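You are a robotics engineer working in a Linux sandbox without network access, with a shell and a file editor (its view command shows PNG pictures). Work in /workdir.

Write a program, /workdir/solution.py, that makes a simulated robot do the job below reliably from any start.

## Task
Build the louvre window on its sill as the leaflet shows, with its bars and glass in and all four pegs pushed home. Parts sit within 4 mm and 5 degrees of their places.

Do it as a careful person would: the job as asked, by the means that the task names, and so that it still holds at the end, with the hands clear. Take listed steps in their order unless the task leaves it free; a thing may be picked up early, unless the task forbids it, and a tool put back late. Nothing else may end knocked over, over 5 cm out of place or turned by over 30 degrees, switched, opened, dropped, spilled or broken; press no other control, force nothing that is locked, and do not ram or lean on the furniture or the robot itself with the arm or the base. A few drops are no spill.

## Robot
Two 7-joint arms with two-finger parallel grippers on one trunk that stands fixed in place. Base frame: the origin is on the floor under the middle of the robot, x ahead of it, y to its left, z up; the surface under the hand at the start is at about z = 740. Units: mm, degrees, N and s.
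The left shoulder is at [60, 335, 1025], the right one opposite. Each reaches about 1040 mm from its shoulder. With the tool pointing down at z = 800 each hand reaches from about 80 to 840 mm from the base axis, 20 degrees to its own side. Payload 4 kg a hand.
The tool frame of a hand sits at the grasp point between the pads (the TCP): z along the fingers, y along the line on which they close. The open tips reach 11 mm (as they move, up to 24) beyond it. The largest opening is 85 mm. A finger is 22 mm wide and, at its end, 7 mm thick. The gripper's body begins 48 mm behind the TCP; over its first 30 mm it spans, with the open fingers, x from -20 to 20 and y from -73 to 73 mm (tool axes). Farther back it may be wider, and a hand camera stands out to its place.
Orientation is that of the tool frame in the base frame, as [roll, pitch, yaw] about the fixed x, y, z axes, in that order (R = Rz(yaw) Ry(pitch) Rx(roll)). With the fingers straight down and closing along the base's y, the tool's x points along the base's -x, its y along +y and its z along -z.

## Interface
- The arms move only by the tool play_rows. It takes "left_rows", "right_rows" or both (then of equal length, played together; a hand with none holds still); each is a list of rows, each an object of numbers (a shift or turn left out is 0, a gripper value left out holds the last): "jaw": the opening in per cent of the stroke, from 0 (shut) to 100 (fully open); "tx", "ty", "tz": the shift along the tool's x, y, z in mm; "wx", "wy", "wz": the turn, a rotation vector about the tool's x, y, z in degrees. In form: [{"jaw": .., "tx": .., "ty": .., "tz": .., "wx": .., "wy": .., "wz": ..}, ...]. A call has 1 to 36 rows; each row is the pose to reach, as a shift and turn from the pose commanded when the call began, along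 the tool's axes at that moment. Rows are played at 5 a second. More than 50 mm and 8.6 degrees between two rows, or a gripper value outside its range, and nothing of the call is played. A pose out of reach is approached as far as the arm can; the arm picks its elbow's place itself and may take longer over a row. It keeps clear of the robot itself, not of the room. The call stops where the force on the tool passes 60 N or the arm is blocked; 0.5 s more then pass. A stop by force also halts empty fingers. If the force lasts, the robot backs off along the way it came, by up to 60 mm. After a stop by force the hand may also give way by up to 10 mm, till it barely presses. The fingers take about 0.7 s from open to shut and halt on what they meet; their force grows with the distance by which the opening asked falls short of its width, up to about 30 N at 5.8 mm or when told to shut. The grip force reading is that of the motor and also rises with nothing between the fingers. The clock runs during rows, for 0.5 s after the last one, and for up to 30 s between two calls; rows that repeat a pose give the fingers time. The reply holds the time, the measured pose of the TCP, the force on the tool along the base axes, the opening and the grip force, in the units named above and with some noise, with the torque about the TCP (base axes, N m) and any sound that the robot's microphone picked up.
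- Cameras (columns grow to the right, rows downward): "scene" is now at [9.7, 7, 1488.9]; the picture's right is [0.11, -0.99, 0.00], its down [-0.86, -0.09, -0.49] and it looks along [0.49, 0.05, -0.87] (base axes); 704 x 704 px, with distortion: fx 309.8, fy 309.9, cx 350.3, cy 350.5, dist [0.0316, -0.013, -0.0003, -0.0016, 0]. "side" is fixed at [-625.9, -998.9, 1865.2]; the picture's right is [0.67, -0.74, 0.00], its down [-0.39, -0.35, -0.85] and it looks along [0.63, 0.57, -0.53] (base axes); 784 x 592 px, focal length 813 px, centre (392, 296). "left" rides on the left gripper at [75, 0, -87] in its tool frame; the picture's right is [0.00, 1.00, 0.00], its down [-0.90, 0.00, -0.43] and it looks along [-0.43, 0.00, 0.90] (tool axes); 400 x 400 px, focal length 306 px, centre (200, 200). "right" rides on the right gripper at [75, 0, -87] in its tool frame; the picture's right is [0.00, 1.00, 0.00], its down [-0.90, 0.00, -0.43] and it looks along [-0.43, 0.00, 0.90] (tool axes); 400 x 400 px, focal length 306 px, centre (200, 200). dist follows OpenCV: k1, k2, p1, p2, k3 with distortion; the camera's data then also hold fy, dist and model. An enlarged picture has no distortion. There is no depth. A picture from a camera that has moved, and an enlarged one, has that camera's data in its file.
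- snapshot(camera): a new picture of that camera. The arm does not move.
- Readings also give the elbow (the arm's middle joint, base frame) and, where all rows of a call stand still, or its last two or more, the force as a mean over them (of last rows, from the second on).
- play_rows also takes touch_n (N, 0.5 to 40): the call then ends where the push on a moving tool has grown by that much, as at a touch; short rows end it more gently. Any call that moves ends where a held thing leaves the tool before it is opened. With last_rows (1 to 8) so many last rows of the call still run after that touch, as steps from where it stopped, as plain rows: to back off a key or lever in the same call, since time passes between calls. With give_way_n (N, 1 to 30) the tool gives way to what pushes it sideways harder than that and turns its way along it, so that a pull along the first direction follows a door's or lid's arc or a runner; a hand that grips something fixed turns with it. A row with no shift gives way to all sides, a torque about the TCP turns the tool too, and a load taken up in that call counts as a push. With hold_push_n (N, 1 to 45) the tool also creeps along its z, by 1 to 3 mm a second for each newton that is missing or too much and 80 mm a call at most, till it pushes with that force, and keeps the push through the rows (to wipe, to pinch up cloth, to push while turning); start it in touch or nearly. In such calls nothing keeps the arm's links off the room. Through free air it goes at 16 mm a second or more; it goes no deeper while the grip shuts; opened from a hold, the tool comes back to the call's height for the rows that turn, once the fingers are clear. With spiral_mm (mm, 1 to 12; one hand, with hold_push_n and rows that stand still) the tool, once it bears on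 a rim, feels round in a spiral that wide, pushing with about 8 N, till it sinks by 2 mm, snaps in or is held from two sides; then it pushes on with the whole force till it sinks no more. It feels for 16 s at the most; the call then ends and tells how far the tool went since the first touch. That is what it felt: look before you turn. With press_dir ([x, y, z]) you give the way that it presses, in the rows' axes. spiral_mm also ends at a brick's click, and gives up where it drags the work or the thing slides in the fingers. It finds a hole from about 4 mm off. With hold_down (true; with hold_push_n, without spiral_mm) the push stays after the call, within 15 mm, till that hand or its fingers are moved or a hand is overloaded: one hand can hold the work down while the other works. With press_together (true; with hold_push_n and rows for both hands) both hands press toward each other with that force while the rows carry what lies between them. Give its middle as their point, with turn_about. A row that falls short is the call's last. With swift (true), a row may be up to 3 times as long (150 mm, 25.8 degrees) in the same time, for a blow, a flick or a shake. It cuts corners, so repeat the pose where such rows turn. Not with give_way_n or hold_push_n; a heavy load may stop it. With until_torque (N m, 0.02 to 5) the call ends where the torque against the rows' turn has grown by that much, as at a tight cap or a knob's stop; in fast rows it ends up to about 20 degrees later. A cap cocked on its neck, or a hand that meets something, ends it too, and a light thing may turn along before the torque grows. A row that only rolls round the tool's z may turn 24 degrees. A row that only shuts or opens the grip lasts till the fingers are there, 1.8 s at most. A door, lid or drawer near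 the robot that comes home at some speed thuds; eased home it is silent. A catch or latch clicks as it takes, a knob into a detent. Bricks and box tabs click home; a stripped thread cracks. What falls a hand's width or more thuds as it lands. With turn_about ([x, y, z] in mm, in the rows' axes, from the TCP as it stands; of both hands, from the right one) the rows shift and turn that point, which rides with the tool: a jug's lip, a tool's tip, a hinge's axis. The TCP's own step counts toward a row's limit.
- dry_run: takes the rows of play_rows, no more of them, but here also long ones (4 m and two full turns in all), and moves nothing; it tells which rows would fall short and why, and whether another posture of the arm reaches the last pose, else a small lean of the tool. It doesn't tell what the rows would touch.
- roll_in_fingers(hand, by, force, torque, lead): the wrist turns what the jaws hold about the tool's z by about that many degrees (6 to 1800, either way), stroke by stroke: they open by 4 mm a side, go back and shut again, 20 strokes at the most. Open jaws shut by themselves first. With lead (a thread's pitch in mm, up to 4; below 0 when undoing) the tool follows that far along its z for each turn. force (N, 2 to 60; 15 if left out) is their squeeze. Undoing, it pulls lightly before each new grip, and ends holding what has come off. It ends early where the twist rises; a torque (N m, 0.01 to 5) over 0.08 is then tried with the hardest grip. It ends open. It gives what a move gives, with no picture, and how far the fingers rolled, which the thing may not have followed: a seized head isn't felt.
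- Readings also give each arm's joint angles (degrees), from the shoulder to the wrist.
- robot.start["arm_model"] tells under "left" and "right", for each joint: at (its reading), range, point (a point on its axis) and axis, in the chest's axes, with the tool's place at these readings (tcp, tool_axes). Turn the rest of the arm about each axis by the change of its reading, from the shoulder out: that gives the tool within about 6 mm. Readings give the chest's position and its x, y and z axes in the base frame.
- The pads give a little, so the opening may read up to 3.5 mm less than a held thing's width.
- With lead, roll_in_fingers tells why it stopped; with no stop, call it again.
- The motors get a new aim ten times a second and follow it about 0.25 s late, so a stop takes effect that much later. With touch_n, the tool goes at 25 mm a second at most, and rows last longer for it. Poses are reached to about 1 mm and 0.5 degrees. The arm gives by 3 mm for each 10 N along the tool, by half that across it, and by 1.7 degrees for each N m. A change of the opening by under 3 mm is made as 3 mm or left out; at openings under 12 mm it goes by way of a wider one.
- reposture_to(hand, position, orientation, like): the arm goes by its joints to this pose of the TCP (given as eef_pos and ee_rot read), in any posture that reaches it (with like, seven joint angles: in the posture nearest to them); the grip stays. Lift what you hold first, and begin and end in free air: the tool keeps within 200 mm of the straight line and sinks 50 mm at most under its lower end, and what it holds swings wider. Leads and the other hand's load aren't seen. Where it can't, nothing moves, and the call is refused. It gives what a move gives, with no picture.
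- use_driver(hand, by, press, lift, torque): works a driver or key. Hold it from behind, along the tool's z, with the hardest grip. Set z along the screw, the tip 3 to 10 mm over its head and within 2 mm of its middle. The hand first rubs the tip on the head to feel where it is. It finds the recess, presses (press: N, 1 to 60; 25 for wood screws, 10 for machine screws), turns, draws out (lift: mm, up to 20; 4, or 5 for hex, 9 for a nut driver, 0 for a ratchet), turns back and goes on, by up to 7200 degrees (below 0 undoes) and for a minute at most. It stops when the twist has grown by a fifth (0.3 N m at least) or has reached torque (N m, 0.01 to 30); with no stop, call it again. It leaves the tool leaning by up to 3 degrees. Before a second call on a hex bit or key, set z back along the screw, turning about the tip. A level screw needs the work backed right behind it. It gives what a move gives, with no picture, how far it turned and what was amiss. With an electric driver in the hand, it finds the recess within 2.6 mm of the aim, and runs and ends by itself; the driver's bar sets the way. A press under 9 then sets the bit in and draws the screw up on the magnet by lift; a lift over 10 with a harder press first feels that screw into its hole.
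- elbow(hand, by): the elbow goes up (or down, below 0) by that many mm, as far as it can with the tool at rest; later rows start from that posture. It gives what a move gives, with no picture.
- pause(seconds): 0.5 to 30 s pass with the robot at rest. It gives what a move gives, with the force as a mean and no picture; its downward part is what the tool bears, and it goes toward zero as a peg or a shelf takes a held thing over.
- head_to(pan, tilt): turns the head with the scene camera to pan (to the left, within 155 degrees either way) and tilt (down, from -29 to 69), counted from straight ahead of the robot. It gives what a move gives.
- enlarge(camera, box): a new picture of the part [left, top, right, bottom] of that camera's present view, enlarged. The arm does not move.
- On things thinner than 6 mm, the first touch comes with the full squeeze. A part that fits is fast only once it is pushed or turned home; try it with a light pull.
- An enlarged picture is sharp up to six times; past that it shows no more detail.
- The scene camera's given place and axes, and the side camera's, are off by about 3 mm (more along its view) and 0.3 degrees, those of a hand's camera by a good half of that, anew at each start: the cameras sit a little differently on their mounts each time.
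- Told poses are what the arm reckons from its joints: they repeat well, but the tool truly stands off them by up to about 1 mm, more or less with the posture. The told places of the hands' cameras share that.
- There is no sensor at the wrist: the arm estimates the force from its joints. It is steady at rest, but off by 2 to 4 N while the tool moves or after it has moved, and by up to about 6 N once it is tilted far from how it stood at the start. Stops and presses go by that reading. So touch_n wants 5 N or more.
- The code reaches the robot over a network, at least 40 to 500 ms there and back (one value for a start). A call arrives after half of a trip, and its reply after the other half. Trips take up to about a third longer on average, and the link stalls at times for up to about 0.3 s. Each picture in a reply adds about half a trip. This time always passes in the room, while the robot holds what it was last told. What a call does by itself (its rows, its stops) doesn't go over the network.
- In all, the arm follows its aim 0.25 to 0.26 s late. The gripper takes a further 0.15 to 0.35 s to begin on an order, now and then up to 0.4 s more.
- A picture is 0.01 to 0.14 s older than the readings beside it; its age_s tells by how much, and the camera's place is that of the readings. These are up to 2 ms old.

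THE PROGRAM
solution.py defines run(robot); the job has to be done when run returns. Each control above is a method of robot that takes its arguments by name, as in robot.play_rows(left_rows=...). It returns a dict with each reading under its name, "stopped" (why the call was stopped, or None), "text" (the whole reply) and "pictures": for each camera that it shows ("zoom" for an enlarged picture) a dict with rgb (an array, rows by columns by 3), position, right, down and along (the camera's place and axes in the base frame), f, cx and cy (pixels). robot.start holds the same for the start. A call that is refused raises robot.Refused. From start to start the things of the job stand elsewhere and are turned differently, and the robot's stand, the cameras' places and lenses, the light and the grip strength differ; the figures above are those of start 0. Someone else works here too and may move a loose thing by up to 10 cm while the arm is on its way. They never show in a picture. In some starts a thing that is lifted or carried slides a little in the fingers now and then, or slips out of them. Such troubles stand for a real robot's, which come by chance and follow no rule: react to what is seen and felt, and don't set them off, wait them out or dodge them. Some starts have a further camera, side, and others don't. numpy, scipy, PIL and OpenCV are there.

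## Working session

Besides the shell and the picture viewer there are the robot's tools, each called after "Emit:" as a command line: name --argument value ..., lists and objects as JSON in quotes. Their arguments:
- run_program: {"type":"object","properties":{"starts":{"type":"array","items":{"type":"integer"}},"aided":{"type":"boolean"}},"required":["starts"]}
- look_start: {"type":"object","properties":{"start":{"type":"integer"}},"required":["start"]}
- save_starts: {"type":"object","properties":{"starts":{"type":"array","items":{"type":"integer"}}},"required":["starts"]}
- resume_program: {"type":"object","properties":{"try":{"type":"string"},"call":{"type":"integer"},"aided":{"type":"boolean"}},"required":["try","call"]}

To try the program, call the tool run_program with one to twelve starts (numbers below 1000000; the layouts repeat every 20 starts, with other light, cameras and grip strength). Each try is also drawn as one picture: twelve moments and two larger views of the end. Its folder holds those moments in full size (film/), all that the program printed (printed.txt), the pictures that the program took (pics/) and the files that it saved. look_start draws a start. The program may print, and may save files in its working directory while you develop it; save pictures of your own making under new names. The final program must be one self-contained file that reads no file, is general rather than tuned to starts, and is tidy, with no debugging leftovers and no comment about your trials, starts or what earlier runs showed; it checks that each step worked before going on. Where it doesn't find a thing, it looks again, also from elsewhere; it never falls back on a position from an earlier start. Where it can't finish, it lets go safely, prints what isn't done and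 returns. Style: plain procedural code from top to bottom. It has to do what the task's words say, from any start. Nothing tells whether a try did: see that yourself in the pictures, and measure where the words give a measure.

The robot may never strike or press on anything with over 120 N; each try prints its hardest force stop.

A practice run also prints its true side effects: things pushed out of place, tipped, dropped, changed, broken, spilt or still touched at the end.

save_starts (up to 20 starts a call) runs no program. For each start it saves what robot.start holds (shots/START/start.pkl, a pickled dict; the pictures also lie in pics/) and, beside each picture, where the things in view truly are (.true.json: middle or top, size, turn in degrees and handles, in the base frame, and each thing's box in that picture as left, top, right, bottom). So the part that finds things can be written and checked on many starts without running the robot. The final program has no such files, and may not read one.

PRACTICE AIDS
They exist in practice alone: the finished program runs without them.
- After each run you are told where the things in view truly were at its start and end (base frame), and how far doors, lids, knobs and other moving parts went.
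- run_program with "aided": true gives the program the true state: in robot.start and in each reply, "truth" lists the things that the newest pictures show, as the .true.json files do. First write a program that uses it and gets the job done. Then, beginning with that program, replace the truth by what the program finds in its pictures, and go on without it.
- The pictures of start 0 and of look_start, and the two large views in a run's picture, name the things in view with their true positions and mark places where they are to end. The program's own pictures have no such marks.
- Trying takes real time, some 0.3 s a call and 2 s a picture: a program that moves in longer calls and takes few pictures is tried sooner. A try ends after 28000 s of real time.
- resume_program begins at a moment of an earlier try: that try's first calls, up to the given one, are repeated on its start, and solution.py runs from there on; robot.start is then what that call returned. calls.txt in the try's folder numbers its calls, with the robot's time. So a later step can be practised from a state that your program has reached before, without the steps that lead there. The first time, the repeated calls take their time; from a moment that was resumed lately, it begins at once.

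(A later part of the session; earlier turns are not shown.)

```bash
cd /workdir; cat dev/70_recover.py; cat dev/dbg.py; cat build.sh
```

```text
# ---------------------------------------------------------------- parts that went astray

# The core of each kind of part: a box, as its pose (x along its length) and half its size, and its colour.
CORES = {"bar": (shift(z=BAR_LENGTH / 2) @ turn("y", -90), np.array([BAR_LENGTH / 2, 4.6, 4.6]), "iron"),
         "jamb": (shift(z=JAMB_HEIGHT / 2) @ turn("y", -90), np.array([JAMB_HEIGHT / 2, 14, 29]), "wood"),
         "peg": (shift(17), np.array([33, 4.1, 4.1]), "beech"),
         "glass blade": (shift(z=38) @ turn("z", 90), np.array([123, 2.5, 38]), "pane"),
         "head rail": (shift(z=-16) @ turn("z", 90), np.array([175.0, 29, 16]), "wood")}
HALF_TURNS = [np.eye(4), turn("y", 180), turn("x", 180), turn("z", 180)]
CUBE = box_edges(box((-1, -1, -1), (1, 1, 1)), 0.08)[:, :3]
MEETING = np.array([370.0, 0.0, 1150.0])    # where a part goes from hand to hand
HOVER = 60.0


def furniture():
    """The table, and the leaflet that stands behind the sill."""
    return [box((0, -900, 0), (1200, 900, TABLE)), box((150, -230, -40), (300, 230, 260), job["sill"]["pose"])]


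def solids_but(part):
    return furniture() + [solid for other in job["parts"] if other is not part for solid in solids_of(other)]


def inside(points, solids, margin=0.0):
    return np.any([(np.abs(apply(inverse(pose), points)) < half + margin).all(-1) for pose, half in solids], axis=0)


def unexplained(view, part):
    """The view without the hands and the edges of all other things, and paler where those have the part's colour."""
    def hull(points):
        return cv2.convexHull(project(view, points).astype(np.int32))

    tint = CORES[part["name"]][2]
    edges, colours = np.ones((2, view["size"], view["size"]), np.float32)
    for other in job["parts"]:
        if other is not part and other["model"]["solids"]:
            points, along = np.split(outline(view, other), 2, axis=1)
            strokes = project(view, apply(other["pose"], np.stack([points - 2.5 * along, points + 2.5 * along], 1)))
            cv2.polylines(edges, list(strokes.astype(np.int32)), False, 0, int(2 + 2 * view["f"] / norm(between(view["pose"], other["pose"])[:3])))
            if other["model"]["tint"] == part["model"]["tint"]:
                cv2.fillConvexPoly(colours, hull(corners(other)), 0.6)
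    for points in map(box_corners, view["arms"]):
        if apply(inverse(view["pose"]), points)[:, 2].min() > 0:
            cv2.fillConvexPoly(colours, hull(points), 0)
    return {**view, "slopes": [slope * edges[..., None] for slope in view["slopes"]], tint: likeness(view, tint) * colours}


def rate_cores(views, part, twists, grain):
    """How well the views show the part's core at each pose, which has to rest on something and be clear of the other things."""
    _, half, tint = CORES[part["name"]]
    edges = box_edges(box(-half, half), half[0] / 8)
    spots = np.outer(np.linspace(-0.9, 0.9, 9), half) * (1, 0.5, 0.5)
    turns = Rotation.from_rotvec(twists[:, 3:], degrees=True)
    rating = 0
    for view in views:
        eyes = turns.inv().apply(view["pose"][:3, 3] - twists[:, :3])
        rim = (np.trunc(1.001 * edges[:, :3] / half) * eyes[:, None] > half).sum(2) == 1
        rating += rate_poses(view, np.eye(4), edges, {tint: spots}, twists, grain, rim + 1e-6)
    foot = twists[:, 2] - np.abs(turns.as_matrix()[:, 2]) @ half - TABLE
    return rating * (foot > -4) * np.where(foot < 50, 1, 0.85) * ~inside(twists[:, :3], solids_but(part), 1)


def hunt(views, part, point, reach):
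    """Gives the pose of the part's core that suits the views best, in any attitude and up to reach mm beside the point."""
    _, half, tint = CORES[part["name"]]
    random = job["random"]
    points = np.c_[point[:2] + random.uniform(-reach, reach, (400000, 2)), TABLE + 290 * random.random(400000) ** 2]
    points = points[~inside(points, solids_but(part), 1)]
    merit = sum(sample(likeness(view, tint), np.resize(project(view, points), (400, 1000, 2))).ravel()[:len(points)] for view in views)
    points = points[np.argsort(random.random(len(points)) * len(views) / 2 - merit)[:6000]]
    angles = random.uniform(-180, 180, (180000, 3))
    angles[::2, :2] = np.round(angles[::2, :2] / 90) * 90
    twists = np.c_[np.repeat(points, 30, axis=0), Rotation.from_euler("xyz", angles, degrees=True).as_rotvec(degrees=True)]
    for grain, kept in ((12, 2000), (9, 1000), (6, 500), (4, 300), (3, 200), (2, 100), (1.5, 100), (1.5, 1)):
        grain = min(grain, half[0] / 7)
        rating = np.concatenate([rate_cores(views, part, twists[i:i + 4000], grain) for i in range(0, len(twists), 4000)])
        best = np.repeat(twists[np.argsort(-rating)[:kept]], 25, axis=0)
        jitter = random.normal(0, grain / 2, best.shape) * random.exponential(1, (len(best), 1)) * (np.arange(len(best)) % 25 > 0)[:, None]
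        turns = Rotation.from_rotvec(best[:, 3:], degrees=True)
        twists = np.c_[best[:, :3] + turns.apply(jitter[:, :3] * (2, 1, 1)),
                       (turns * Rotation.from_rotvec(jitter[:, 3:] / (half[1:].max(), half[0], half[0]))).as_rotvec(degrees=True)]
    note("hunt", [v["id"] for v in views], pp(from_twist(best[0])), "%.2f" % (rating.max() / len(views)))  #D
    return from_twist(best[0])


def recognise(views, part, poses):
    """Fits a part whose core has about one of the poses, whichever way round it lies. Tells whether it is seen there."""
    core, half, _ = CORES[part["name"]]
    found = []
    for pose in poses:
        for flip in HALF_TURNS[:2 if half[1] == half[2] else 4]:
            part["pose"] = pose @ flip @ inverse(core)
            measure_about(views, part, pose, (16, 3, 3, 6, 2, 2), (8, 4, 4, 8, 4, 4))
            free = ~inside(apply(part["pose"] @ core, 0.7 * half * CUBE), solids_but(part))
            found.append((free.mean() * np.mean(sorted(support([view], part) for view in views)[1:]), part["pose"]))
    seen, part["pose"] = max(found, key=lambda result: result[0])
    note("recognise", pp(part["pose"] @ core), fmt([f[0] for f in found], 2), fmt([support([v], part) for v in views], 2)); draw(views, [part])  #D
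    return seen > 0.78


def look_round(point, radius):
    """Views of a place on the table, from the head and from three sides with the nearer hand."""
    park()
    views = [look("scene", point, radius)]
    hand = free_hands(point[1])[0]
    for ahead, aside, spin in ((0, 110, 0), (110, 0, 90), (-100, 0, 90)):
        x, y = np.clip(point[:2] + (ahead, aside * SIDE[hand]), (300, -600), (680, 600))
        spin += max(np.degrees(np.arctan2(abs(y) - SHOULDER["left"][1], x)), 0) * 1.3
        travel(hand, aloft(hand, shift(x, y) @ pointing(0, spin * SIDE[hand]), CLEAR + 20), opening=85)
        views.append(look(hand, point, radius))
    return views


def locate(part):
    """Finds a part that lies about, searching ever farther from where it was lost. Gives the views that show it."""
    core, half, _ = CORES[part["name"]]
    last = part["pose"]
    for aside, reach in ((0, 220), (0, 400), (250, 300), (-250, 300)):
        point = np.r_[(last @ core)[:2, 3] + (0, aside), TABLE + 40]
        views = [unexplained(view, part) for view in look_round(point, reach)]
        point = hunt(views, part, point, reach)[:3, 3]
        for _ in range(2):
            views = look_round(point, half[0] + 40)
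            poses = [hunt(shown, part, point, half[0] / 2 + 10) for shown in ([unexplained(view, part) for view in views], views)]
            if recognise(views, part, poses):
                return views
            point = (part["pose"] @ core)[:3, 3]
    part["pose"] = last
    raise Lost("cannot find the " + part["name"])


def usual_grips(part):
    """The grips by which a part can be fitted. Each comes with the turn of the part into itself that makes it the usual one."""
    core, (_, usual, width) = CORES[part["name"]][0], GRIPS[part["name"]]
    rolls = range(0, 360, 15) if part["model"]["rounds"] else [0]
    flips = HALF_TURNS[:{"bar": 2, "head rail": 2, "glass blade": 4}.get(part["name"], 1)]
    turns = [core @ turn("x", roll) @ flip @ inverse(core) for roll in rolls for flip in flips]
    return [{"tool": same @ raised(usual, higher), "width": width, "cost": higher, "turn": same} for same in turns for higher in (0, 6)]


def grips_on(part, hand):
    """The ways in which a hand may take a part, with their costs: as it is held for fitting, or anywhere round its core."""
    core, half, _ = CORES[part["name"]]
    fitter = hand == GRIPS[part["name"]][0]
    grips = usual_grips(part) if fitter else []
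    rolls = range(0, 360, 12 if part["model"]["rounds"] else 90)
    places = np.linspace(-1, 1, 15) * (112 if part["name"] == "bar" else min(63, 0.7 * half[0]))
    for roll, along, depth, lean, spin in itertools.product(rolls, places, (28, 20, 14, 9, 7.5, 4), (0, -20, 20), (0, 180)):
        across, deep = half[1:] if roll % 180 == 0 else half[:0:-1]
        if min(1.4 * deep, 12) < depth < 2 * deep + 10:
            tool = core @ turn("x", roll) @ shift(along, 0, deep - depth) @ pointing(lean, spin) @ shift(z=-finger_reach(2 * across))
            grips.append({"tool": tool, "width": 2 * across, "cost": 90 + 60 * fitter + abs(lean) / 2 + 200 / depth, "turn": None})
    return grips


def awkwardness(hand, tools, liked):
    """How hard each pose of the tool is for the arm: its reach, the bend and turn of its wrist, the way that it points."""
    way = tools[:, :3, 2]
    arm = tools[:, :3, 3] - WRIST * way - SHOULDER[hand]
    reach = norm(arm)
    bend = np.degrees(np.arccos((arm * way).sum(1) / reach)) - np.interp(reach, (250, 500, 660, 730), (96, 57, 30, 8))
    slant = np.degrees(np.arccos(np.clip(way @ liked / norm(liked), -1, 1)))
    excess = [reach - 680, 280 - reach, 3 * (bend - 105), np.abs(wrist_turn(hand, tools)[0] - 20) - 155, 3 * (slant - 50)]
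    return slant / 2 + 4 * np.maximum(excess, 0).sum(0)


def clash(solids, way, others):
    """Whether boxes that arrive along the way meet the other boxes: so they do if no plane parts some pair."""
    mine, theirs = (np.array([pose[:3].T * np.r_[half - 0.7, 1][:, None] for pose, half in boxes]) for boxes in (solids, others))
    mine, theirs = np.repeat(mine, len(others), axis=0), np.tile(theirs, (len(solids), 1, 1))
    spans = np.concatenate([mine[:, :3], theirs[:, :3], np.tile(200 * way, (len(mine), 1, 1))], axis=1)
    first, second = np.triu_indices(7, 1)
    planes = np.cross(spans[:, first], spans[:, second])
    apart = np.abs(planes @ (mine[:, 3] - 200 * way - theirs[:, 3])[..., None])[..., 0]
    return not (apart > np.abs(planes @ spans.swapaxes(1, 2)).sum(2) + 1e-6).any(1).all()


def rank_grips(part, hand, poses, cost_of):
    """The hand's grips on the part, each with the one of the part's poses that suits it best, as (cost, hand, grip, pose)."""
    middles = (poses @ CORES[part["name"]][0])[:, :2, 3]
    ranked = []
    for grip in grips_on(part, hand):
        tools = poses @ grip["tool"]
        lever = norm(tools[:, :2, 3] - middles)
        costs = grip["cost"] + cost_of(tools @ shift(z=-HOVER)) + lever / 4 + np.maximum(lever - 60, 0)
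        ranked.append((costs.min(), hand, grip, poses[costs.argmin()]))
    return [choice for choice in ranked if choice[0] < 350]


def open_hand(part, grip, aside=0.0, back=0.0):
    """The boxes round the open hand at a grip, its finger tips as far ahead as when it has shut."""
    opening = min(grip["width"] + 14, 85)
    ahead = finger_reach(grip["width"]) - finger_reach(opening)
    return hand_solids(part["pose"] @ grip["tool"] @ shift(0, aside, ahead - back), opening)


def leaves_room(part, hand, grip):
    """Whether the hand that fits the part, if it is not this one, can take it over from this grip."""
    fitter, giver = GRIPS[part["name"]][0], [(pose, half + 5) for pose, half in open_hand(part, grip)]
    return hand == fitter or any(not clash(open_hand(part, usual), (part["pose"] @ usual["tool"])[:3, 2], giver)
                                 for usual in usual_grips(part))


def first_workable(part, choices, is_clear, moves):
    """The cheapest choice that is clear of other things and that the arms can follow, of those unlike any tried before."""
    tried = part.setdefault("tried", [])
    for cost, hand, grip, pose in sorted(choices, key=lambda choice: choice[0])[:12000]:
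        tool = pose @ grip["tool"]
        if any(norm(tool[:3, 3] - old[:3, 3]) < 20 and np.trace(tool[:3, :3].T @ old[:3, :3]) > 2.8 for old in tried):
            continue
        if is_clear(grip, pose) and leaves_room(part, hand, grip):
            tried.append(tool)
            note("plan", hand, "%.0f" % cost, grip["turn"] is not None, grip.get("aside", ""), grip["width"], pp(tool), len(tried))  #D
            if all(can_follow(*move) for move in moves(hand, grip, pose)):
                return hand, grip, pose
    tried.clear()
    raise Trouble("no hand can get at the " + part["name"])


def plan_fetch(part, former):
    """The hand and grip for a part that lies about, rather one like the tool's former pose.

    For a low part, a finger may first shove a neighbour aside.
    """
    others = solids_but(part)
    firm = furniture() + [solid for other in job["parts"] if other["holder"] or other is part for solid in solids_of(other)]

    def is_clear(grip, pose):
        way, aside = (pose @ grip["tool"])[:3, 2], grip["aside"]
        return not (clash(open_hand(part, grip), way, firm) or clash(open_hand(part, grip, aside), way, others)
                    or clash(open_hand(part, grip, aside, HOVER), -UP, others + solids_of(part)))

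    def moves(hand, grip, pose):
        tool = pose @ grip["tool"]
        return [(hand, [*route(hand, tool @ shift(z=-HOVER)), tool @ shift(z=-HOVER), tool, backed(tool, 85)])]

    choices = []
    for hand in free_hands(0):
        for cost, _, grip, pose in rank_grips(part, hand, part["pose"][None], lambda tools: awkwardness(hand, tools, -UP)):
            cost += 15 - 5 * np.sum((former * (pose @ grip["tool"]))[:3, :3])
            low = np.ptp(corners(part)[:, 2]) < 22 and abs((pose @ grip["tool"])[2, 1]) < 0.15
            choices += [(cost + 60 * bool(aside) + abs(aside), hand, {**grip, "aside": aside}, pose)
                        for aside in ((0, -8, 8, -16, 16, -24, 24) if low else (0,))]
    return first_workable(part, choices, is_clear, moves)[:2]


def from_meeting(hand, tool):
    """The poses that lead an empty hand from a part in the other one to where it parks."""
    hover = tool @ shift(z=-HOVER)
    return [hover, *turning(hand, shift(y=180 * SIDE[hand]) @ hover, parking(hand))]


def uprighting(hand, part, tool):
    """The poses that turn a part in its usual grip upright."""
    usual = GRIPS[part["name"]][1]
    return turning(hand, tool, shift(*tool[:3, 3] - usual[:3, 3]) @ usual)


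def plan_passing(giver, taker):
    """The taker's grip on the part that the giver holds, and the part's pose for that."""
    part = held(giver)
    others = [(pose, half + 4) for pose, half in hand_solids(tool_pose(giver), job[giver]["width"] + 14)] + solids_of(part)

    def is_clear(grip, pose):
        inward = (part["pose"] @ inverse(pose))[:3, 1] * SIDE[giver]
        return not (clash(open_hand(part, grip), (part["pose"] @ grip["tool"])[:3, 2], others)
                    or clash(open_hand(part, grip, 0, HOVER), inward, others))

    def moves(_, grip, pose):
        giving, taking = tool_for(giver, pose), pose @ grip["tool"]
        after = [] if grip["turn"] is None else uprighting(taker, part, taking)
        return [(giver, turning(giver, tool_pose(giver), giving) + from_meeting(giver, giving)),
                (taker, [*from_meeting(taker, taking)[::-1], taking, *after])]

    poses = np.tile(shift(*MEETING), (6000, 1, 1))
    poses[:, :3, :3] = Rotation.random(len(poses), job["random"]).as_matrix()
    poses = poses @ inverse(CORES[part["name"]][0])
    costs = awkwardness(giver, tool_for(giver, poses), np.array([0.3, -0.8 * SIDE[giver], -0.5]))
    poses, costs = poses[costs < 30], costs[costs < 30]
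    choices = rank_grips(part, taker, poses, lambda tools: costs + awkwardness(taker, tools, np.array([0.3, -0.7 * SIDE[taker], -0.7])))
    return first_workable(part, choices, is_clear, moves)[1:]


def seize(hand, part, grip):
    """Goes in along the fingers and takes the part."""
    start, goal, aside = tool_pose(hand), part["pose"] @ grip["tool"], grip.get("aside", 0)
    settle(hand, goal @ shift(0, aside, 10 - HOVER))
    if aside and feel(hand, goal @ shift(0, aside, -16), 8, stride=4.0):
        move(hand, goal @ shift(0, -3 * np.sign(aside), -16), goal @ shift(z=-16), stride=3.0)
    feel(hand, goal, 8, stride=4.0)
    note("seize", fmt(between(goal, tool_pose(hand))))  #D
    if not (norm(between(goal, tool_pose(hand))) < 4 and close_on(hand, part, grip["width"])):
        set_jaws(hand, grip["width"] + 14)
        move(hand, start, stride=15.0)
        raise Trouble("cannot get hold of the " + part["name"])
    part["tried"].clear()
    if grip["turn"] is not None:
        part.update(pose=part["pose"] @ grip["turn"], astray=False)


def fetch_stray(part):
    """Takes up a part that lies about, with whichever hand and grip can get at it."""
    for holder in (job["rack"], job["block"], job["stand"]):
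        attempt(find, holder)
    former = part["pose"] @ GRIPS[part["name"]][1]
    views = locate(part)
    park()
    hand, grip = plan_fetch(part, former)
    travel(hand, part["pose"] @ grip["tool"] @ shift(0, grip["aside"], -HOVER), grip["width"] + 14)
    views.append(look(hand))
    fit(views, [(part, (2, 2, 2, 2, 2, 2))])
    note("near", fmt([support([v], part) for v in views], 2)); draw(views[-1:], [part])  #D
    seize(hand, part, grip)
    if part["name"] == "peg":
        sunk = inside(apply(part["pose"], np.outer(np.arange(PEG_SHAFT), (1, 0, 0))), solids_but(part)).sum()
        move(hand, tool_for(hand, part["pose"] @ shift(-sunk - 4 if sunk else 0)), stride=6.0)
    move(hand, backed(tool_pose(hand), 85), stride=10.0)
    job[hand]["trail"] = [tool_pose(hand)]


def pass_over(part):
    """Passes the held part to the other hand, unless it turns out to have swung in the fingers."""
    giver, taker = HANDS if part["holder"] is job["left"] else HANDS[::-1]
    if contents(job[taker]):
        retrace(taker)
        put_down(taker)
        park()
    aside = shift(*MEETING + (50, 250 * SIDE[giver], 0) - (part["pose"] @ CORES[part["name"]][0])[:3, 3])
    move(giver, raised(tool_pose(giver), max(CLEAR - 50 - corners(part)[:, 2].min(), 0)), aside @ tool_pose(giver), stride=25.0)
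    grip, pose = plan_passing(giver, taker)
    move(giver, *turning(giver, tool_pose(giver), tool_for(giver, pose)), stride=25.0)
    way = from_meeting(taker, part["pose"] @ grip["tool"])
    move(taker, *way[::-1], stride=25.0, opening=grip["width"] + 14)
    views, before = [look(taker), look("scene", corners(part), 60)], part["pose"]
    for span in ((10, 4, 10, 6, 10, 4), (25, 4, 20, 6, 90, 4)):
        part["pose"] = before
        seen = measure_about(views, part, tool_pose(giver), span, np.array(span) / 2)
        note("offered", fmt(between(before, part["pose"])), fmt([support([v], part) for v in views], 2), job["last"][giver + "_joint angles"]); draw(views, [part])  #D
        if seen > 0.7:
            break
    else:
        part["pose"] = before
    if seen > 0.7 and norm(between(before @ grip["tool"], part["pose"] @ grip["tool"])) < 20:
        seize(taker, part, grip)
        set_jaws(giver, job[giver]["width"] + 14)
        move(giver, *from_meeting(giver, tool_pose(giver)), stride=25.0)
    else:
        move(taker, *way, stride=25.0)
    park()


def recover(part):
    """Brings a part that is astray into the usual grip of its hand, and holds it upright."""
    if part["holder"] is None:
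        fetch_stray(part)
    for _ in range(3):
        if part["astray"]:
            pass_over(part)
    hand = GRIPS[part["name"]][0]
    if not part["astray"] and (part["name"] in ("bar", "jamb") or tool_pose(hand)[2, 3] > CLEAR):
        move(hand, *uprighting(hand, part, tool_pose(hand)))
        job[hand]["trail"] = [tool_pose(hand)]


# ================================================================ development only
import pickle, time
DBG={'n':0,'calls':0,'views':[]}
def fmt(a,n=1): return '['+' '.join('%.*f'%(n,x) for x in np.ravel(a))+']'
def pp(P): return fmt(P[:3,3])+fmt(Rotation.from_matrix(P[:3,:3]).as_euler('xyz',degrees=True),2)
def note(*a):
    with open('log.txt','a') as f: print('%d'%DBG['calls'],*a,file=f)
def dev_start(robot):
    DBG.update(n=0,calls=0,views=[])
    class R:
        Refused=robot.Refused; start=robot.start
        def __getattr__(s,k):
            def f(**kw):
                r=getattr(robot,k)(**kw); DBG['calls']+=1
                if k not in('enlarge','dry_run') and not(k=='pause' and DBG.get('reply',{}).get('stopped')): DBG['reply']=r
                if k=='enlarge': DBG['rgb']=r['pictures']['zoom']['rgb']
                if r.get('truth'): DBG['truth']=r['truth']
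                if k in('play_rows','reposture_to'):
                    hs=[h for h in HANDS if h+'_rows' in kw] or HANDS
                    snd=[l for l in r['text'].splitlines() if 'sound' in l.lower() or 'heard' in l.lower()]
                    if r['stopped'] or snd or max(norm(np.array(r[h+'_force'])) for h in hs)>7 or DBG.get('loud'):
                        note('   >',k,*[(h[0],fmt(r[h+'_eef_pos']),fmt(r[h+'_force']),r[h+'_width']) for h in hs],(r['stopped'] or '').replace('the force on the tool changed by as much as was asked','TOUCH').split('; the commanded pose')[0][:250],*snd)
                return r
            return f
    job['robot']=R()
_look=look
def look(camera, points=None, margin=15.0):
    v=_look(camera,points,margin); v['id']=DBG['calls']; v['rgb']=DBG['rgb']
    d={k:v[k] for k in('camera','told','f','centre','arms','pose','id')}; d['rgb']=cv2.imencode('.jpg',v['rgb'][...,::-1],[1,97])[1]
    d['parts']=[(p['name'],p['pose']) for p in job['parts']]; d['tool']={h:tool_pose(h) for h in HANDS}
    with open('views.pkl','ab') as f: pickle.dump(d,f)
    return v
def overlay(view,parts,size=600):
    k=size/view['rgb'].shape[0]; im=cv2.resize(np.ascontiguousarray(view['rgb'][...,::-1]),None,fx=k,fy=k,interpolation=cv2.INTER_CUBIC)
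    for part in parts:
        P,way,off=match_edges(view,part,1.0)
        for u,o in zip(project(view,apply(part['pose'],P))*k-.5,off):
            cv2.circle(im,(int(u[0]*16),int(u[1]*16)),16,(0,255,0) if abs(o)<0.8 else (255,0,255),-1,cv2.LINE_AA,4)
    cv2.putText(im,str(view['id']),(5,20),0,.7,(0,255,255),2)
    return im
def draw(views,parts):
    for v in views: cv2.imwrite('ov%04d.jpg'%v['id'],overlay(v,parts))
def dev_save(name):
    name=name.replace(' ','_'); note('==== SAVE',name,'call',DBG['calls'])
    pickle.dump({k:v for k,v in job.items() if k not in('robot','last')},open('job_%s.pkl'%name,'wb'))
def dev_load(path):
    job.update(pickle.load(open(path,'rb')))
    for h in HANDS: relocate(job[h],tool_pose(h))
def dev_resume():
    if RESUME: dev_load(RESUME)
    if 'dev_hook' in globals(): dev_hook()
    return bool(RESUME)
def dev_trouble():
    note(DBG['reply']['text'])
    dev_save('trouble%d'%DBG['calls'])
    for c,p in(('scene',[(300,-550,740),(800,600,1000)]),('left',None),('right',None)): draw([look(c,p)],[])
_next_peg=next_peg
def next_peg():
    for p in job['pegs']:
        if 'seat' in p and not p['home']: return p
    return _next_peg()
# fault injection: part['fuse'] = number of moving rows after which the fingers open
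_call=call
def call(control, **kw):
    if control=='play_rows':
        for hand in HANDS:
            rows=kw.get(hand+'_rows')
            for part in contents(job[hand]):
                if rows and part.get('fuse') is not None and len([k for k in kw if k.endswith('_rows')])==1:
                    k=part['fuse']
                    if k>=len(rows): part['fuse']-=len(rows); continue
                    part['fuse']=None; jaw=float(min(100,(job[hand]['width']+14)/.85))
                    note('DROP',part['name'],'from',pp(part['pose']),'row',k,'of',len(rows))
                    rows=rows[:k]+[{**r,'jaw':jaw} for r in (rows+rows[-1:]*3)[k:k+3]]
                    job['robot'].play_rows(**{hand+'_rows':rows})
                    job['robot'].pause(seconds=1.5)
                    return _call('play_rows',**{hand+'_rows':[{'jaw':0.0}]*2})
    return _call(control, **kw)
#!/bin/bash
# build.sh [pickle-to-resume-from] [extra file] -> dev solution ; build.sh final -> tidy solution
cd /workdir
if [ "$1" = final ]; then cat dev/[1-9]0_*.py | grep -v '#D$' | sed 's/#F //' > solution.py
else (cat dev/[1-9]0_*.py dev/dbg.py; echo "RESUME='$1'"; [ -n "$2" ] && cat $2) > solution.py; fi
python -m py_compile solution.py && wc -l solution.py && python -m pyflakes solution.py 2>/dev/null
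```

```bash
cd /workdir; cat ff.sh sm.sh; ./ff.sh runs/078_start111 447 600 230 | grep -v " press " | cut -c1-230
```

```text
#!/bin/bash
# ff.sh run from to [width]
awk -v a=$2 -v b=$3 '$1+0>=a && $1+0<=b' /workdir/runs/$1/log.txt | grep -v '^left\|^right\|^chest\|^head' | grep -v "> play_rows ('l'.*('r'.*) $" | cut -c1-${4:-150}
#!/bin/bash
# sm.sh run: short summary of each start of a run
for d in /workdir/runs/$1*; do echo "== $(basename $d)"; grep -E "^[0-9]+ +(LEANS|DROP|TROUBLE|GAVE|WIDTH|SHORT|STRAIN|DRY|> .*(limit|blocked|heard))|inspect (peg|glass|head|jamb)" $d/log.txt | cut -c1-${2:-130} | grep -v "${3:-@@@}"; doneawk: fatal: cannot open file `/workdir/runs/runs/078_start111/log.txt' for reading: No such file or directory
```

```bash
cd /workdir; ./ff.sh 078_start111 447 600 260 | grep -v " press " | cut -c1-260
```

```text
447 spot peg block [447] [508.3 -354.3 777.0][0.00 -0.00 -22.82] [0.1 0.0 -0.0 -0.0 0.0 -0.0] 0.98
447 ==== SAVE peg3_0 call 447
449 spot peg block [449] [508.5 -355.3 777.0][0.00 -0.00 -22.62] [0.6 -0.8 -0.0 0.0 -0.0 0.2] 0.88
451 grip peg [0.0 -0.7 0.7] [-14.4, 38.4, -27.5, 124.9, 74.3, 24.1, 81.2]
452 aside [0.0 0.0 0.0] roll 0
455 check 455 0.77 300 0.85
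458 check 458 0.79 300 0.86
461 backed [12.1 -1.7 -2.5] [2.6 -1.0 -1.3] [-17.8, 46.9, -53.5, 58.0, 17.8, 83.0, 70.5] [346.9, 430.0, 1316.0]
465 sight [464, 465] [-4.4 0.2 0.2 -0.0 2.6 -0.0] held [0.97] [0.97 0.00] anchors [0.98 1.00] ['[0.1 0.3 0.1]', '[0.2 -0.2 0.1]']
468 lined [0.93 -0.56 1.04] [0.24 0.33 -0.19] [35.3, 47.4, -51.3, 57.6, 50.0, 76.4, 95.0]
468 in [-16.02 -0.12 1.39 0.24 0.33 -0.19] [0.2 -1.2 -0.9]
469 in [2.78 0.46 0.26 0.24 0.33 -0.19] [0.4 -1.1 -0.1]
473 eased 10.9 of 0.0 lag -0.3 push 0.3 [0.0 0.0 0.1 10.8 -0.9 0.1] [0.0 -0.2 0.2 -0.3 0.2 -0.7] [34.7, 49.5, -50.8, 52.9, 50.1, 77.3, 99.2]
477 grip peg [2.7 -2.0 0.4] [10.6, 43.3, -60.1, 84.9, 51.0, 34.9, 87.6]
482 sight [481, 482] [-0.2 0.2 0.1 0.1 -0.3 0.3] held [1.00] [1.00 0.00] anchors [1.00 0.50] ['[0.0 -0.0 -0.0]', '[-0.0 -0.4 -0.2]']
485 lined [-1.03 1.07 0.35] [-0.05 -0.22 0.25] [12.5, 40.0, -58.4, 89.2, 51.8, 32.7, 83.3]
485 in [-18.11 0.77 -0.52 -0.05 -0.22 0.25] [1.6 -2.4 0.9]
486 in [4.51 0.36 -0.48 -0.05 -0.28 0.18] [1.2 -1.3 -0.1]
490 eased 10.4 of -0.5 lag 0.2 push 1.3 [0.0 0.0 0.1 10.3 -1.1 0.2] [0.3 0.2 -0.1 -0.7 0.2 -0.1] [10.8, 43.3, -59.8, 84.8, 50.8, 35.0, 88.5]
494 sight [493, 494] [-1.0 0.3 0.1 -0.0 0.4 -0.0] held [0.97] [0.97 0.00] anchors [0.95 0.15] ['[0.1 0.0 0.2]', '[-0.3 0.0 -0.3]']
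497 lined [0.18 -0.22 -0.36] [0.17 0.10 0.36] [24.3, 40.8, -51.0, 74.4, 43.0, 53.1, 93.8]
497 in [-16.80 -0.65 -0.16 0.17 0.10 0.36] [2.3 -1.1 0.5]
498 in [4.37 -0.64 -0.29 0.17 0.10 0.36] [1.5 -1.1 0.0]
502 eased 10.1 of -0.4 lag 0.5 push 0.0 [0.0 0.0 0.0 10.1 -0.6 -0.1] [0.0 -0.1 0.1 0.1 0.0 -0.5] [23.2, 43.2, -51.2, 70.0, 42.6, 54.7, 97.9]
506 sight [505, 506] [-0.0 -0.1 0.2 -0.0 0.1 -0.0] held [1.00] [1.00 0.00] anchors [0.98 1.00] ['[0.1 -0.2 0.2]', '[0.2 -0.7 0.0]']
509 lined [-0.23 0.28 -0.60] [0.03 -0.44 -0.32] [39.4, 45.0, -38.5, 55.4, 38.4, 73.9, 101.5]
509 in [-17.25 0.42 -1.03 0.03 -0.44 -0.32] [1.2 0.1 -0.1]
510 in [4.33 0.36 -0.83 0.03 -0.44 -0.32] [0.4 -1.5 0.6]
514 eased 10.8 of -0.3 lag -0.3 push -0.2 [0.0 0.0 0.0 10.5 -1.3 0.1] [0.0 -0.1 0.1 0.1 0.5 -0.6] [38.3, 47.4, -38.2, 50.2, 38.4, 75.5, 105.6]
516 grip peg [1.2 -1.2 0.0] [15.7, 38.3, -48.1, 85.6, 37.5, 29.4, 96.4]
521 sight [520, 521] [3.1 0.3 2.8 -0.0 -3.2 -0.1] held [1.00] [1.00 0.00] anchors [1.00 0.65] ['[0.2 -0.1 0.3]', '[0.2 -0.7 -0.1]']
524 lined [-0.35 0.38 0.08] [-0.13 0.25 0.22] [13.0, 38.7, -53.3, 86.5, 34.6, 32.0, 99.6]
524 in [-17.38 0.13 0.07 -0.13 0.25 0.22] [1.9 -1.0 0.9]
525 in [4.26 -0.80 0.01 -0.13 0.25 0.22] [1.6 -0.7 0.2]
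529 eased 10.3 of -0.3 lag 0.3 push 0.1 [0.0 0.0 0.0 10.2 -0.9 0.5] [0.1 0.0 0.0 -0.2 -0.9 -0.1] [11.4, 41.8, -54.5, 82.0, 34.4, 34.7, 103.7]
533 sight [532, 533] [-0.9 0.0 0.1 -0.0 -0.0 -0.1] held [0.97] [0.97 0.00] anchors [1.00 0.70] ['[0.2 -0.2 0.2]', '[-0.3 0.0 -0.3]']
534 lined [-0.28 0.04 -0.42] [0.08 -0.04 0.18] [27.1, 39.1, -42.0, 71.1, 29.2, 53.0, 104.5]
534 in [-17.28 -0.31 -0.42 0.08 -0.04 0.18] [0.3 -0.9 -0.3]
535 in [4.27 0.07 -0.29 0.08 -0.04 0.18] [0.6 -1.8 0.3]
539 eased 10.1 of -0.3 lag 0.4 push -0.3 [0.0 0.0 0.0 9.9 -1.2 0.7] [-0.2 0.2 -0.1 0.2 -0.2 -1.0] [25.8, 41.8, -42.3, 66.0, 29.0, 55.5, 108.2]
543 sight [542, 543] [-1.9 0.1 0.1 -0.0 1.7 -0.1] held [1.00] [1.00 0.20] anchors [1.00 0.98] ['[0.1 -0.3 0.2]', '[0.2 -0.9 -0.0]']
546 lined [0.02 -1.00 -0.04] [0.32 -0.23 -0.16] [42.2, 43.4, -28.4, 53.7, 27.8, 73.0, 107.7]
546 in [-16.90 -0.85 -0.07 0.32 -0.23 -0.16] [0.3 -0.2 -0.3]
547 in [4.23 -0.34 -0.29 0.22 -0.23 -0.18] [-1.5 -0.4 -0.2]
551 eased 10.1 of -0.2 lag 0.5 push -0.9 [0.0 0.0 0.0 10.3 -0.9 0.4] [0.1 -0.1 0.0 0.9 0.3 0.5] [40.9, 46.2, -28.3, 48.0, 27.8, 75.2, 111.4]
553 grip peg [2.3 -0.4 1.5] [15.0, 38.8, -49.4, 85.1, 37.8, 30.4, 96.8]
555    > play_rows ('r', '[463.7 188.3 1013.4]', '[6.8 -2.1 0.2]', 14.8) 
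558 sight [557, 558] [2.3 0.0 -3.7 0.0 11.8 0.1] held [0.79 0.82 0.99] [0.99 0.00] anchors [0.21 0.05] ['[-0.1 0.0 -0.4]', '[-0.0 -0.0 -0.0]']
558 TROUBLE the peg or its place is not to be seen where it should be
558 time_s: 1106.8
558 ==== SAVE trouble558 call 558
563    > play_rows ('r', '[456.5 192.9 1095.5]', '[3.4 -1.9 0.4]', 0.0) stopped in row 4 (right hand): the held thing left the tool
564 TROUBLE the peg slipped out of the fingers
564 time_s: 1117.5
564 ==== SAVE trouble564 call 564
569 spot sill [569] [594.1 51.0 780.0][0.00 0.00 -5.97] [-6.9 3.9 0.0 0.0 0.0 -1.2] 0.35
570 spot sill [570] [567.3 60.0 780.0][0.00 0.00 7.58] [-34.4 10.6 -0.0 -0.0 0.0 12.3] 0.86
571 spot sill [571] [567.4 59.9 780.0][0.00 0.00 7.60] [0.1 -0.1 -0.0 0.0 0.0 0.0] 0.86
572 spot sill [572] [567.4 60.0 780.0][0.00 0.00 7.59] [-0.0 0.1 -0.0 0.0 0.0 -0.0] 0.89
572 inspect peg 572 [-21.4 2.6 0.8 -0.0 0.1 -4.5] [0.64 0.46 0.56 1.00] 1.00
573 spot sill [573] [567.4 60.0 780.0][0.00 0.00 7.59] [0.0 0.0 -0.0 0.0 0.0 0.0] 0.87
573 inspect peg 573 [-21.4 2.6 0.8 -0.0 0.1 -4.5] [0.66 0.36 0.56 0.96] 1.00
573 ==== SAVE peg3_1 call 573
575 spot sill [575] [567.6 59.9 780.0][0.00 0.00 7.60] [0.1 -0.1 0.0 0.0 0.0 0.0] 0.89
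577 grip peg [1.0 -1.7 1.5] [32.2, 46.1, -55.1, 61.7, 47.8, 75.2, 101.9]
578 aside [0.0 0.0 0.0] roll 10
579    > play_rows ('r', '[396.6 181.8 1012.4]', '[8.4 -3.1 -3.4]', 14.8) 
579 SHORT right [-2.9 -2.6 6.0 0.4 -0.1 -0.1] [32.9, 42.2, -55.3, 70.3, 46.5, 72.2, 95.2] 0
580    > play_rows ('r', '[390.5 183.9 1074.5]', '[0.7 -0.9 0.7]', 0.0) stopped in row 3 (right hand): the held thing left the tool
581 TROUBLE the peg slipped out of the fingers
581 time_s: 1148.6
581 ==== SAVE trouble581 call 581
586 spot sill [586] [564.5 66.8 780.0][0.00 0.00 5.73] [-2.2 7.2 0.0 0.0 0.0 -1.9] 0.40
587 spot sill [587] [540.6 67.4 780.0][0.00 0.00 17.09] [-25.7 11.0 -0.0 -0.0 -0.0 9.5] 0.89
588 spot sill [588] [540.8 67.4 780.0][0.00 0.00 17.09] [0.1 -0.1 -0.0 -0.0 0.0 -0.0] 0.93
589 spot sill [589] [540.8 67.3 780.0][0.00 0.00 17.09] [-0.0 -0.0 -0.0 -0.0 0.0 -0.0] 0.91
589 inspect peg 589 [-21.2 2.5 0.7 0.0 0.1 -4.2] [0.53 0.46 0.63 1.00] 1.00
590 spot sill [590] [540.8 67.4 780.0][0.00 0.00 17.09] [0.0 0.0 -0.0 -0.0 0.0 -0.0] 0.90
590 inspect peg 590 [-21.2 2.5 0.7 0.0 0.1 -4.2] [0.56 0.47 0.63 1.00] 1.00
590 ==== SAVE peg3_2 call 590
592 spot sill [592] [540.8 67.4 780.0][0.00 0.00 17.10] [0.0 0.0 -0.0 0.0 0.0 0.0] 0.83
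594 grip peg [1.3 -0.6 0.3] [28.6, 41.3, -57.3, 72.1, 44.1, 69.7, 107.3]
595 aside [0.0 0.0 0.0] roll 10
596    > play_rows ('r', '[351.7 157.7 1012.4]', '[8.2 -1.3 -2.7]', 14.8) 
596 SHORT right [-2.3 -3.8 5.8 0.3 0.1 -0.2] [28.8, 36.9, -57.9, 80.9, 42.8, 66.5, 101.2] 0
597    > play_rows ('r', '[347.3 159.0 1072.7]', '[1.5 -1.0 0.8]', 0.0) stopped in row 3 (right hand): the held thing left the tool
598 TROUBLE the peg slipped out of the fingers
598 time_s: 1179.6
598 ==== SAVE trouble598 call 598
```

```bash
cd /workdir; ls runs/078_start111 | grep -v "^ov\|job_" ; cat dev/v.py; python dev/v.py 078_start111 542,557,572,575 500; sed -n 548,560p runs/078_start111/calls.txt | cut -c1-400
```

```text
calls.txt
film
film.png
log.txt
pics
printed.txt
solution.py
views.pkl
exec(open('/workdir/dev/off.py').read())
V=load_views(sys.argv[1]); ids=[int(x) for x in sys.argv[2].split(',')]; size=int(sys.argv[3]) if len(sys.argv)>3 else 400
ims=[cv2.resize(cv2.imdecode(V[i]['rgb'],1),(size,size)) for i in ids]
for im,i in zip(ims,ids): cv2.putText(im,str(i),(5,20),0,.7,(0,255,255),2)
sheet(ims,min(4,len(ims)))
548 1091.9 s play_rows
549 1093.2 s play_rows
550 1094.4 s play_rows
551 1097.1 s play_rows
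552 1098.6 s play_rows
553 1100.4 s play_rows
554 1102.1 s play_rows
555 1105.5 s play_rows
556 1106.8 s play_rows
557 1107.4 s enlarge
558 1108.0 s enlarge
559 1109.1 s enlarge
560 1109.7 s enlarge
```

View /tmp/a.png

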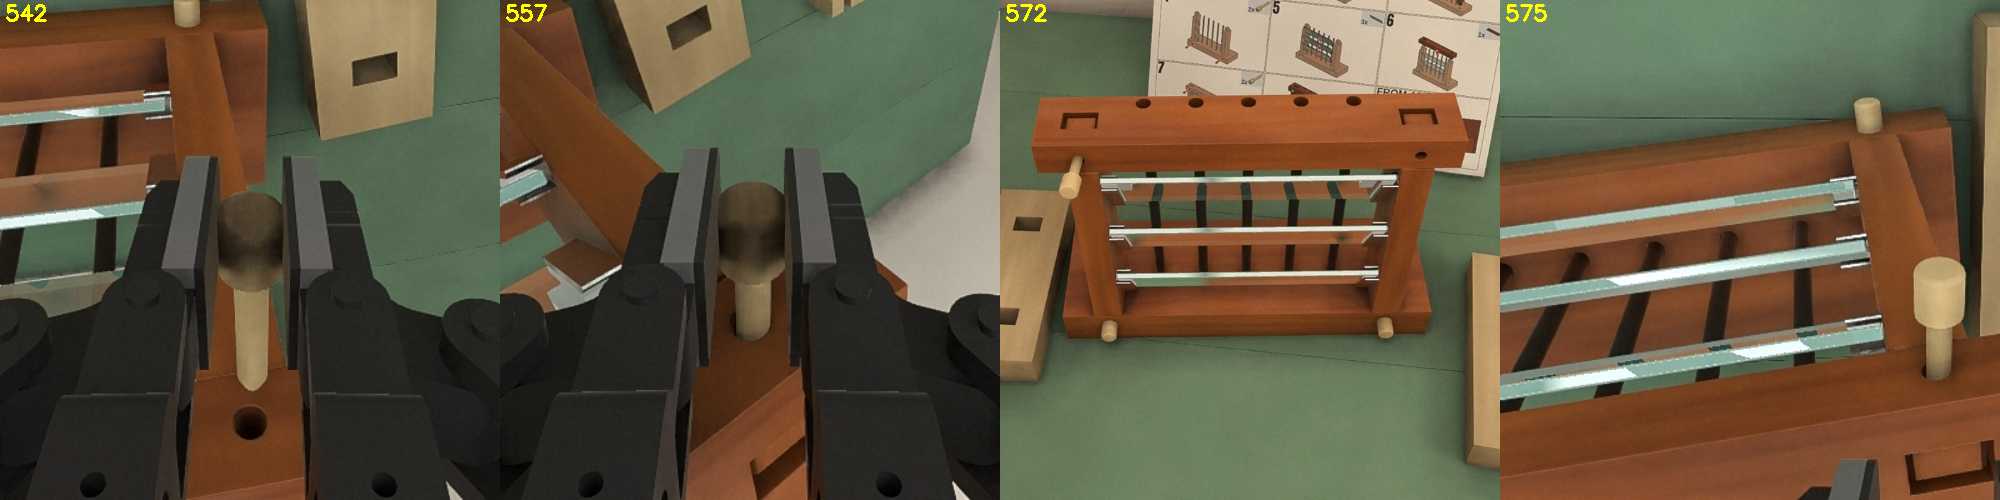

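```bash
cd /workdir; ls -d runs/07[1-7]*; for r in 072 073 074 075 076 077; do d=$(ls -d runs/${r}_* | head -1); echo "=== $d"; awk '/^RESUME/{f=1} f' $d/solution.py | head -42; done
```

```text
runs/071_start100
runs/071_start101
runs/071_start102
runs/071_start103
runs/071_start104
runs/071_start105
runs/071_start106
runs/071_start107
runs/072_start101
runs/073_start101
runs/074_start101
runs/075_start101
runs/076_start100
runs/077_start100
=== runs/072_start101
RESUME='/workdir/runs/071_start101/job_peg4_0.pkl'
def dev_hook():
    hand='right'
    peg=[p for p in job['pegs'] if 'seat' in p and not p['home']][0]
    fetch_peg(peg)
    seat = seat_of(peg)
    start = seat @ shift(30 - PEG_SHAFT)
    goal = tool_for(hand, start @ shift(-50))
    beside = tool_for(hand, seat @ shift(-70, -230 - peg["seat"][1, 3], 50))
    travel(hand, beside, height=max(tool_pose(hand)[2, 3], beside[2, 3]))
    move(hand, goal)
    back_beam(peg)
    insert(hand, [peg["beam"]], start, (-30, 0, 0), (PEG_SHAFT, 0, 0), 8, gap=20, short=25.5)
    dev_save('inserted')
    def go(x,r):
        g=tool_for(hand,seat@turn('x',r)@shift(x))
        ok=feel(hand,g,6,stride=2.0)
        b=between(seat,peg['pose'])
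        note('probe r',r,'net',r-peg['roll'],'x',x,ok,fmt(b),fmt(job['last']['right_force']),fmt(job['last']['right_wrist_torque'],2),fmt(job['last']['left_force']))
        return ok or abs(b[0]-x)<1.5
    for r in list(range(0,80,8))+[40,0,-8,-16,-22,-27]:
        if not(go(-22,r) and go(-16,r) and go(-47,r) and go(-22,r)): break
    raise Lost('done')
def stand_down(): pass
=== runs/073_start101
RESUME='/workdir/runs/072_start101/job_inserted.pkl'
def dev_hook():
    hand='right'
    peg=held(hand); seat = seat_of(peg)
    def go(x,r):
        g=tool_for(hand,seat@turn('x',r)@shift(x))
        for _ in range(2):
            ok=feel(hand,g,7,stride=2.0)
            b=between(seat,peg['pose'])
            note('probe r',r,'net',r-peg['roll'],'x',x,ok,fmt(b),fmt(job['last']['right_force']),fmt(job['last']['right_wrist_torque'],2),fmt(job['last']['left_force']))
            if ok or abs(b[0]-x)<1.5: return True
    for r in (45,53,60,66,72):
        if not(go(-47,r) and go(-22,r)): raise Lost('bit')
    for r in (40,0,-8,-16,-22,-27,-32):
        if not(go(-22,r) and go(-16,r)): raise Lost('bit deep')
    for r in (-12,-14,-16,-18,-20,-22,-24,-27):
        if not(go(-47,r) and go(-30,r)): break
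    raise Lost('done')
def stand_down(): pass
=== runs/074_start101
RESUME='/workdir/runs/072_start101/job_inserted.pkl'
def dev_hook():
    hand='right'
    peg=held(hand); seat = seat_of(peg)
    def truth():
        job['robot'].snapshot(camera='right')
        t=min([t for t in DBG['truth'] if 'peg' in t['name']],key=lambda t:norm(np.array(t['centre'])-apply(peg['pose'],(17,0,0))))
        return t['yaw'],t.get('tilt'),t['centre']
    def go(x,r):
        move(hand,tool_for(hand,seat@turn('x',r)@shift(x)),stride=3.0)
        b=between(seat,peg['pose'])
        note('probe r',r,'net',r-peg['roll'],'x',x,fmt(b),fmt(job['last']['right_force']),fmt(job['last']['right_wrist_torque'],2),fmt(job['last']['left_force']))
        return abs(b[0]-x)<1.8
    go(-90,0)
    for p in (0,-35,25):
        move(hand,tool_for(hand,seat@shift(-110)@turn('y',p))); note('probe truth',p,truth(),pp(peg['pose']))
    go(-60,0); go(-53,0); go(-22,0)
    for r in (45,51,57,63,69,75):
        if not(go(-47,r) and go(-35,r)): note('probe',truth()); raise Lost('bit')
    for r in (40,0,-10,-20,-27,-34,-41,-48):
        if not(go(-30,r) and go(-24,r)): raise Lost('bit deep')
    for r in range(-12,-50,-3):
        if not(go(-47,r) and go(-35,r)): break
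    raise Lost('done')
def stand_down(): pass
def dev_trouble(): pass
=== runs/075_start101
RESUME='/workdir/runs/072_start101/job_inserted.pkl'
def dev_hook():
    hand='right'
    peg=held(hand); seat = seat_of(peg)
    def go(x,r):
        move(hand,tool_for(hand,seat@turn('x',r)@shift(x)),stride=3.0)
        b=between(seat,peg['pose'])
        note('probe r',r,'true',r+42,'x',x,fmt(b),fmt(job['last']['right_force']),fmt(job['last']['right_wrist_torque'],2),fmt(job['last']['left_force']))
        return abs(b[0]-x)<1.8
    for r in range(-21,-56,-3):
        if not(go(-26,r) and go(-20,r)):
            go(-12,r); go(-30,r); go(-36,r); go(-44,r); go(-48,r); go(-30,r)
            raise Lost('bit deep')
    for r in range(-20,-50,-2):
        if not(go(-47,r) and go(-35,r)): break
    go(-28,r); go(-44,r); go(-48,r); go(-30,r)
    raise Lost('done')
def stand_down(): pass
def dev_trouble(): pass
=== runs/076_start100
RESUME='/workdir/runs/071_start100/job_peg3_0.pkl'
def press(way,distance,force):
    dev_save('pressing')
    for k in range(2):
        t=tool_pose('right')
        r=call('play_rows',left_rows=[{'tx':0.0}]*2,right_rows=[as_row(t,shift(*way*2.2*s)@t) for s in(.7,1)])
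        note('TEXT',r['stopped'],r['text'])
    t=tool_pose('right'); r=call('play_rows',right_rows=[as_row(t,shift(*way*2.2*s)@t) for s in(.7,1)]); note('TEXT',r['stopped'],r['text'])
    raise Lost('x')
def stand_down(): pass
def dev_trouble(): pass
=== runs/077_start100
RESUME='/workdir/runs/071_start100/job_peg3_0.pkl'
```

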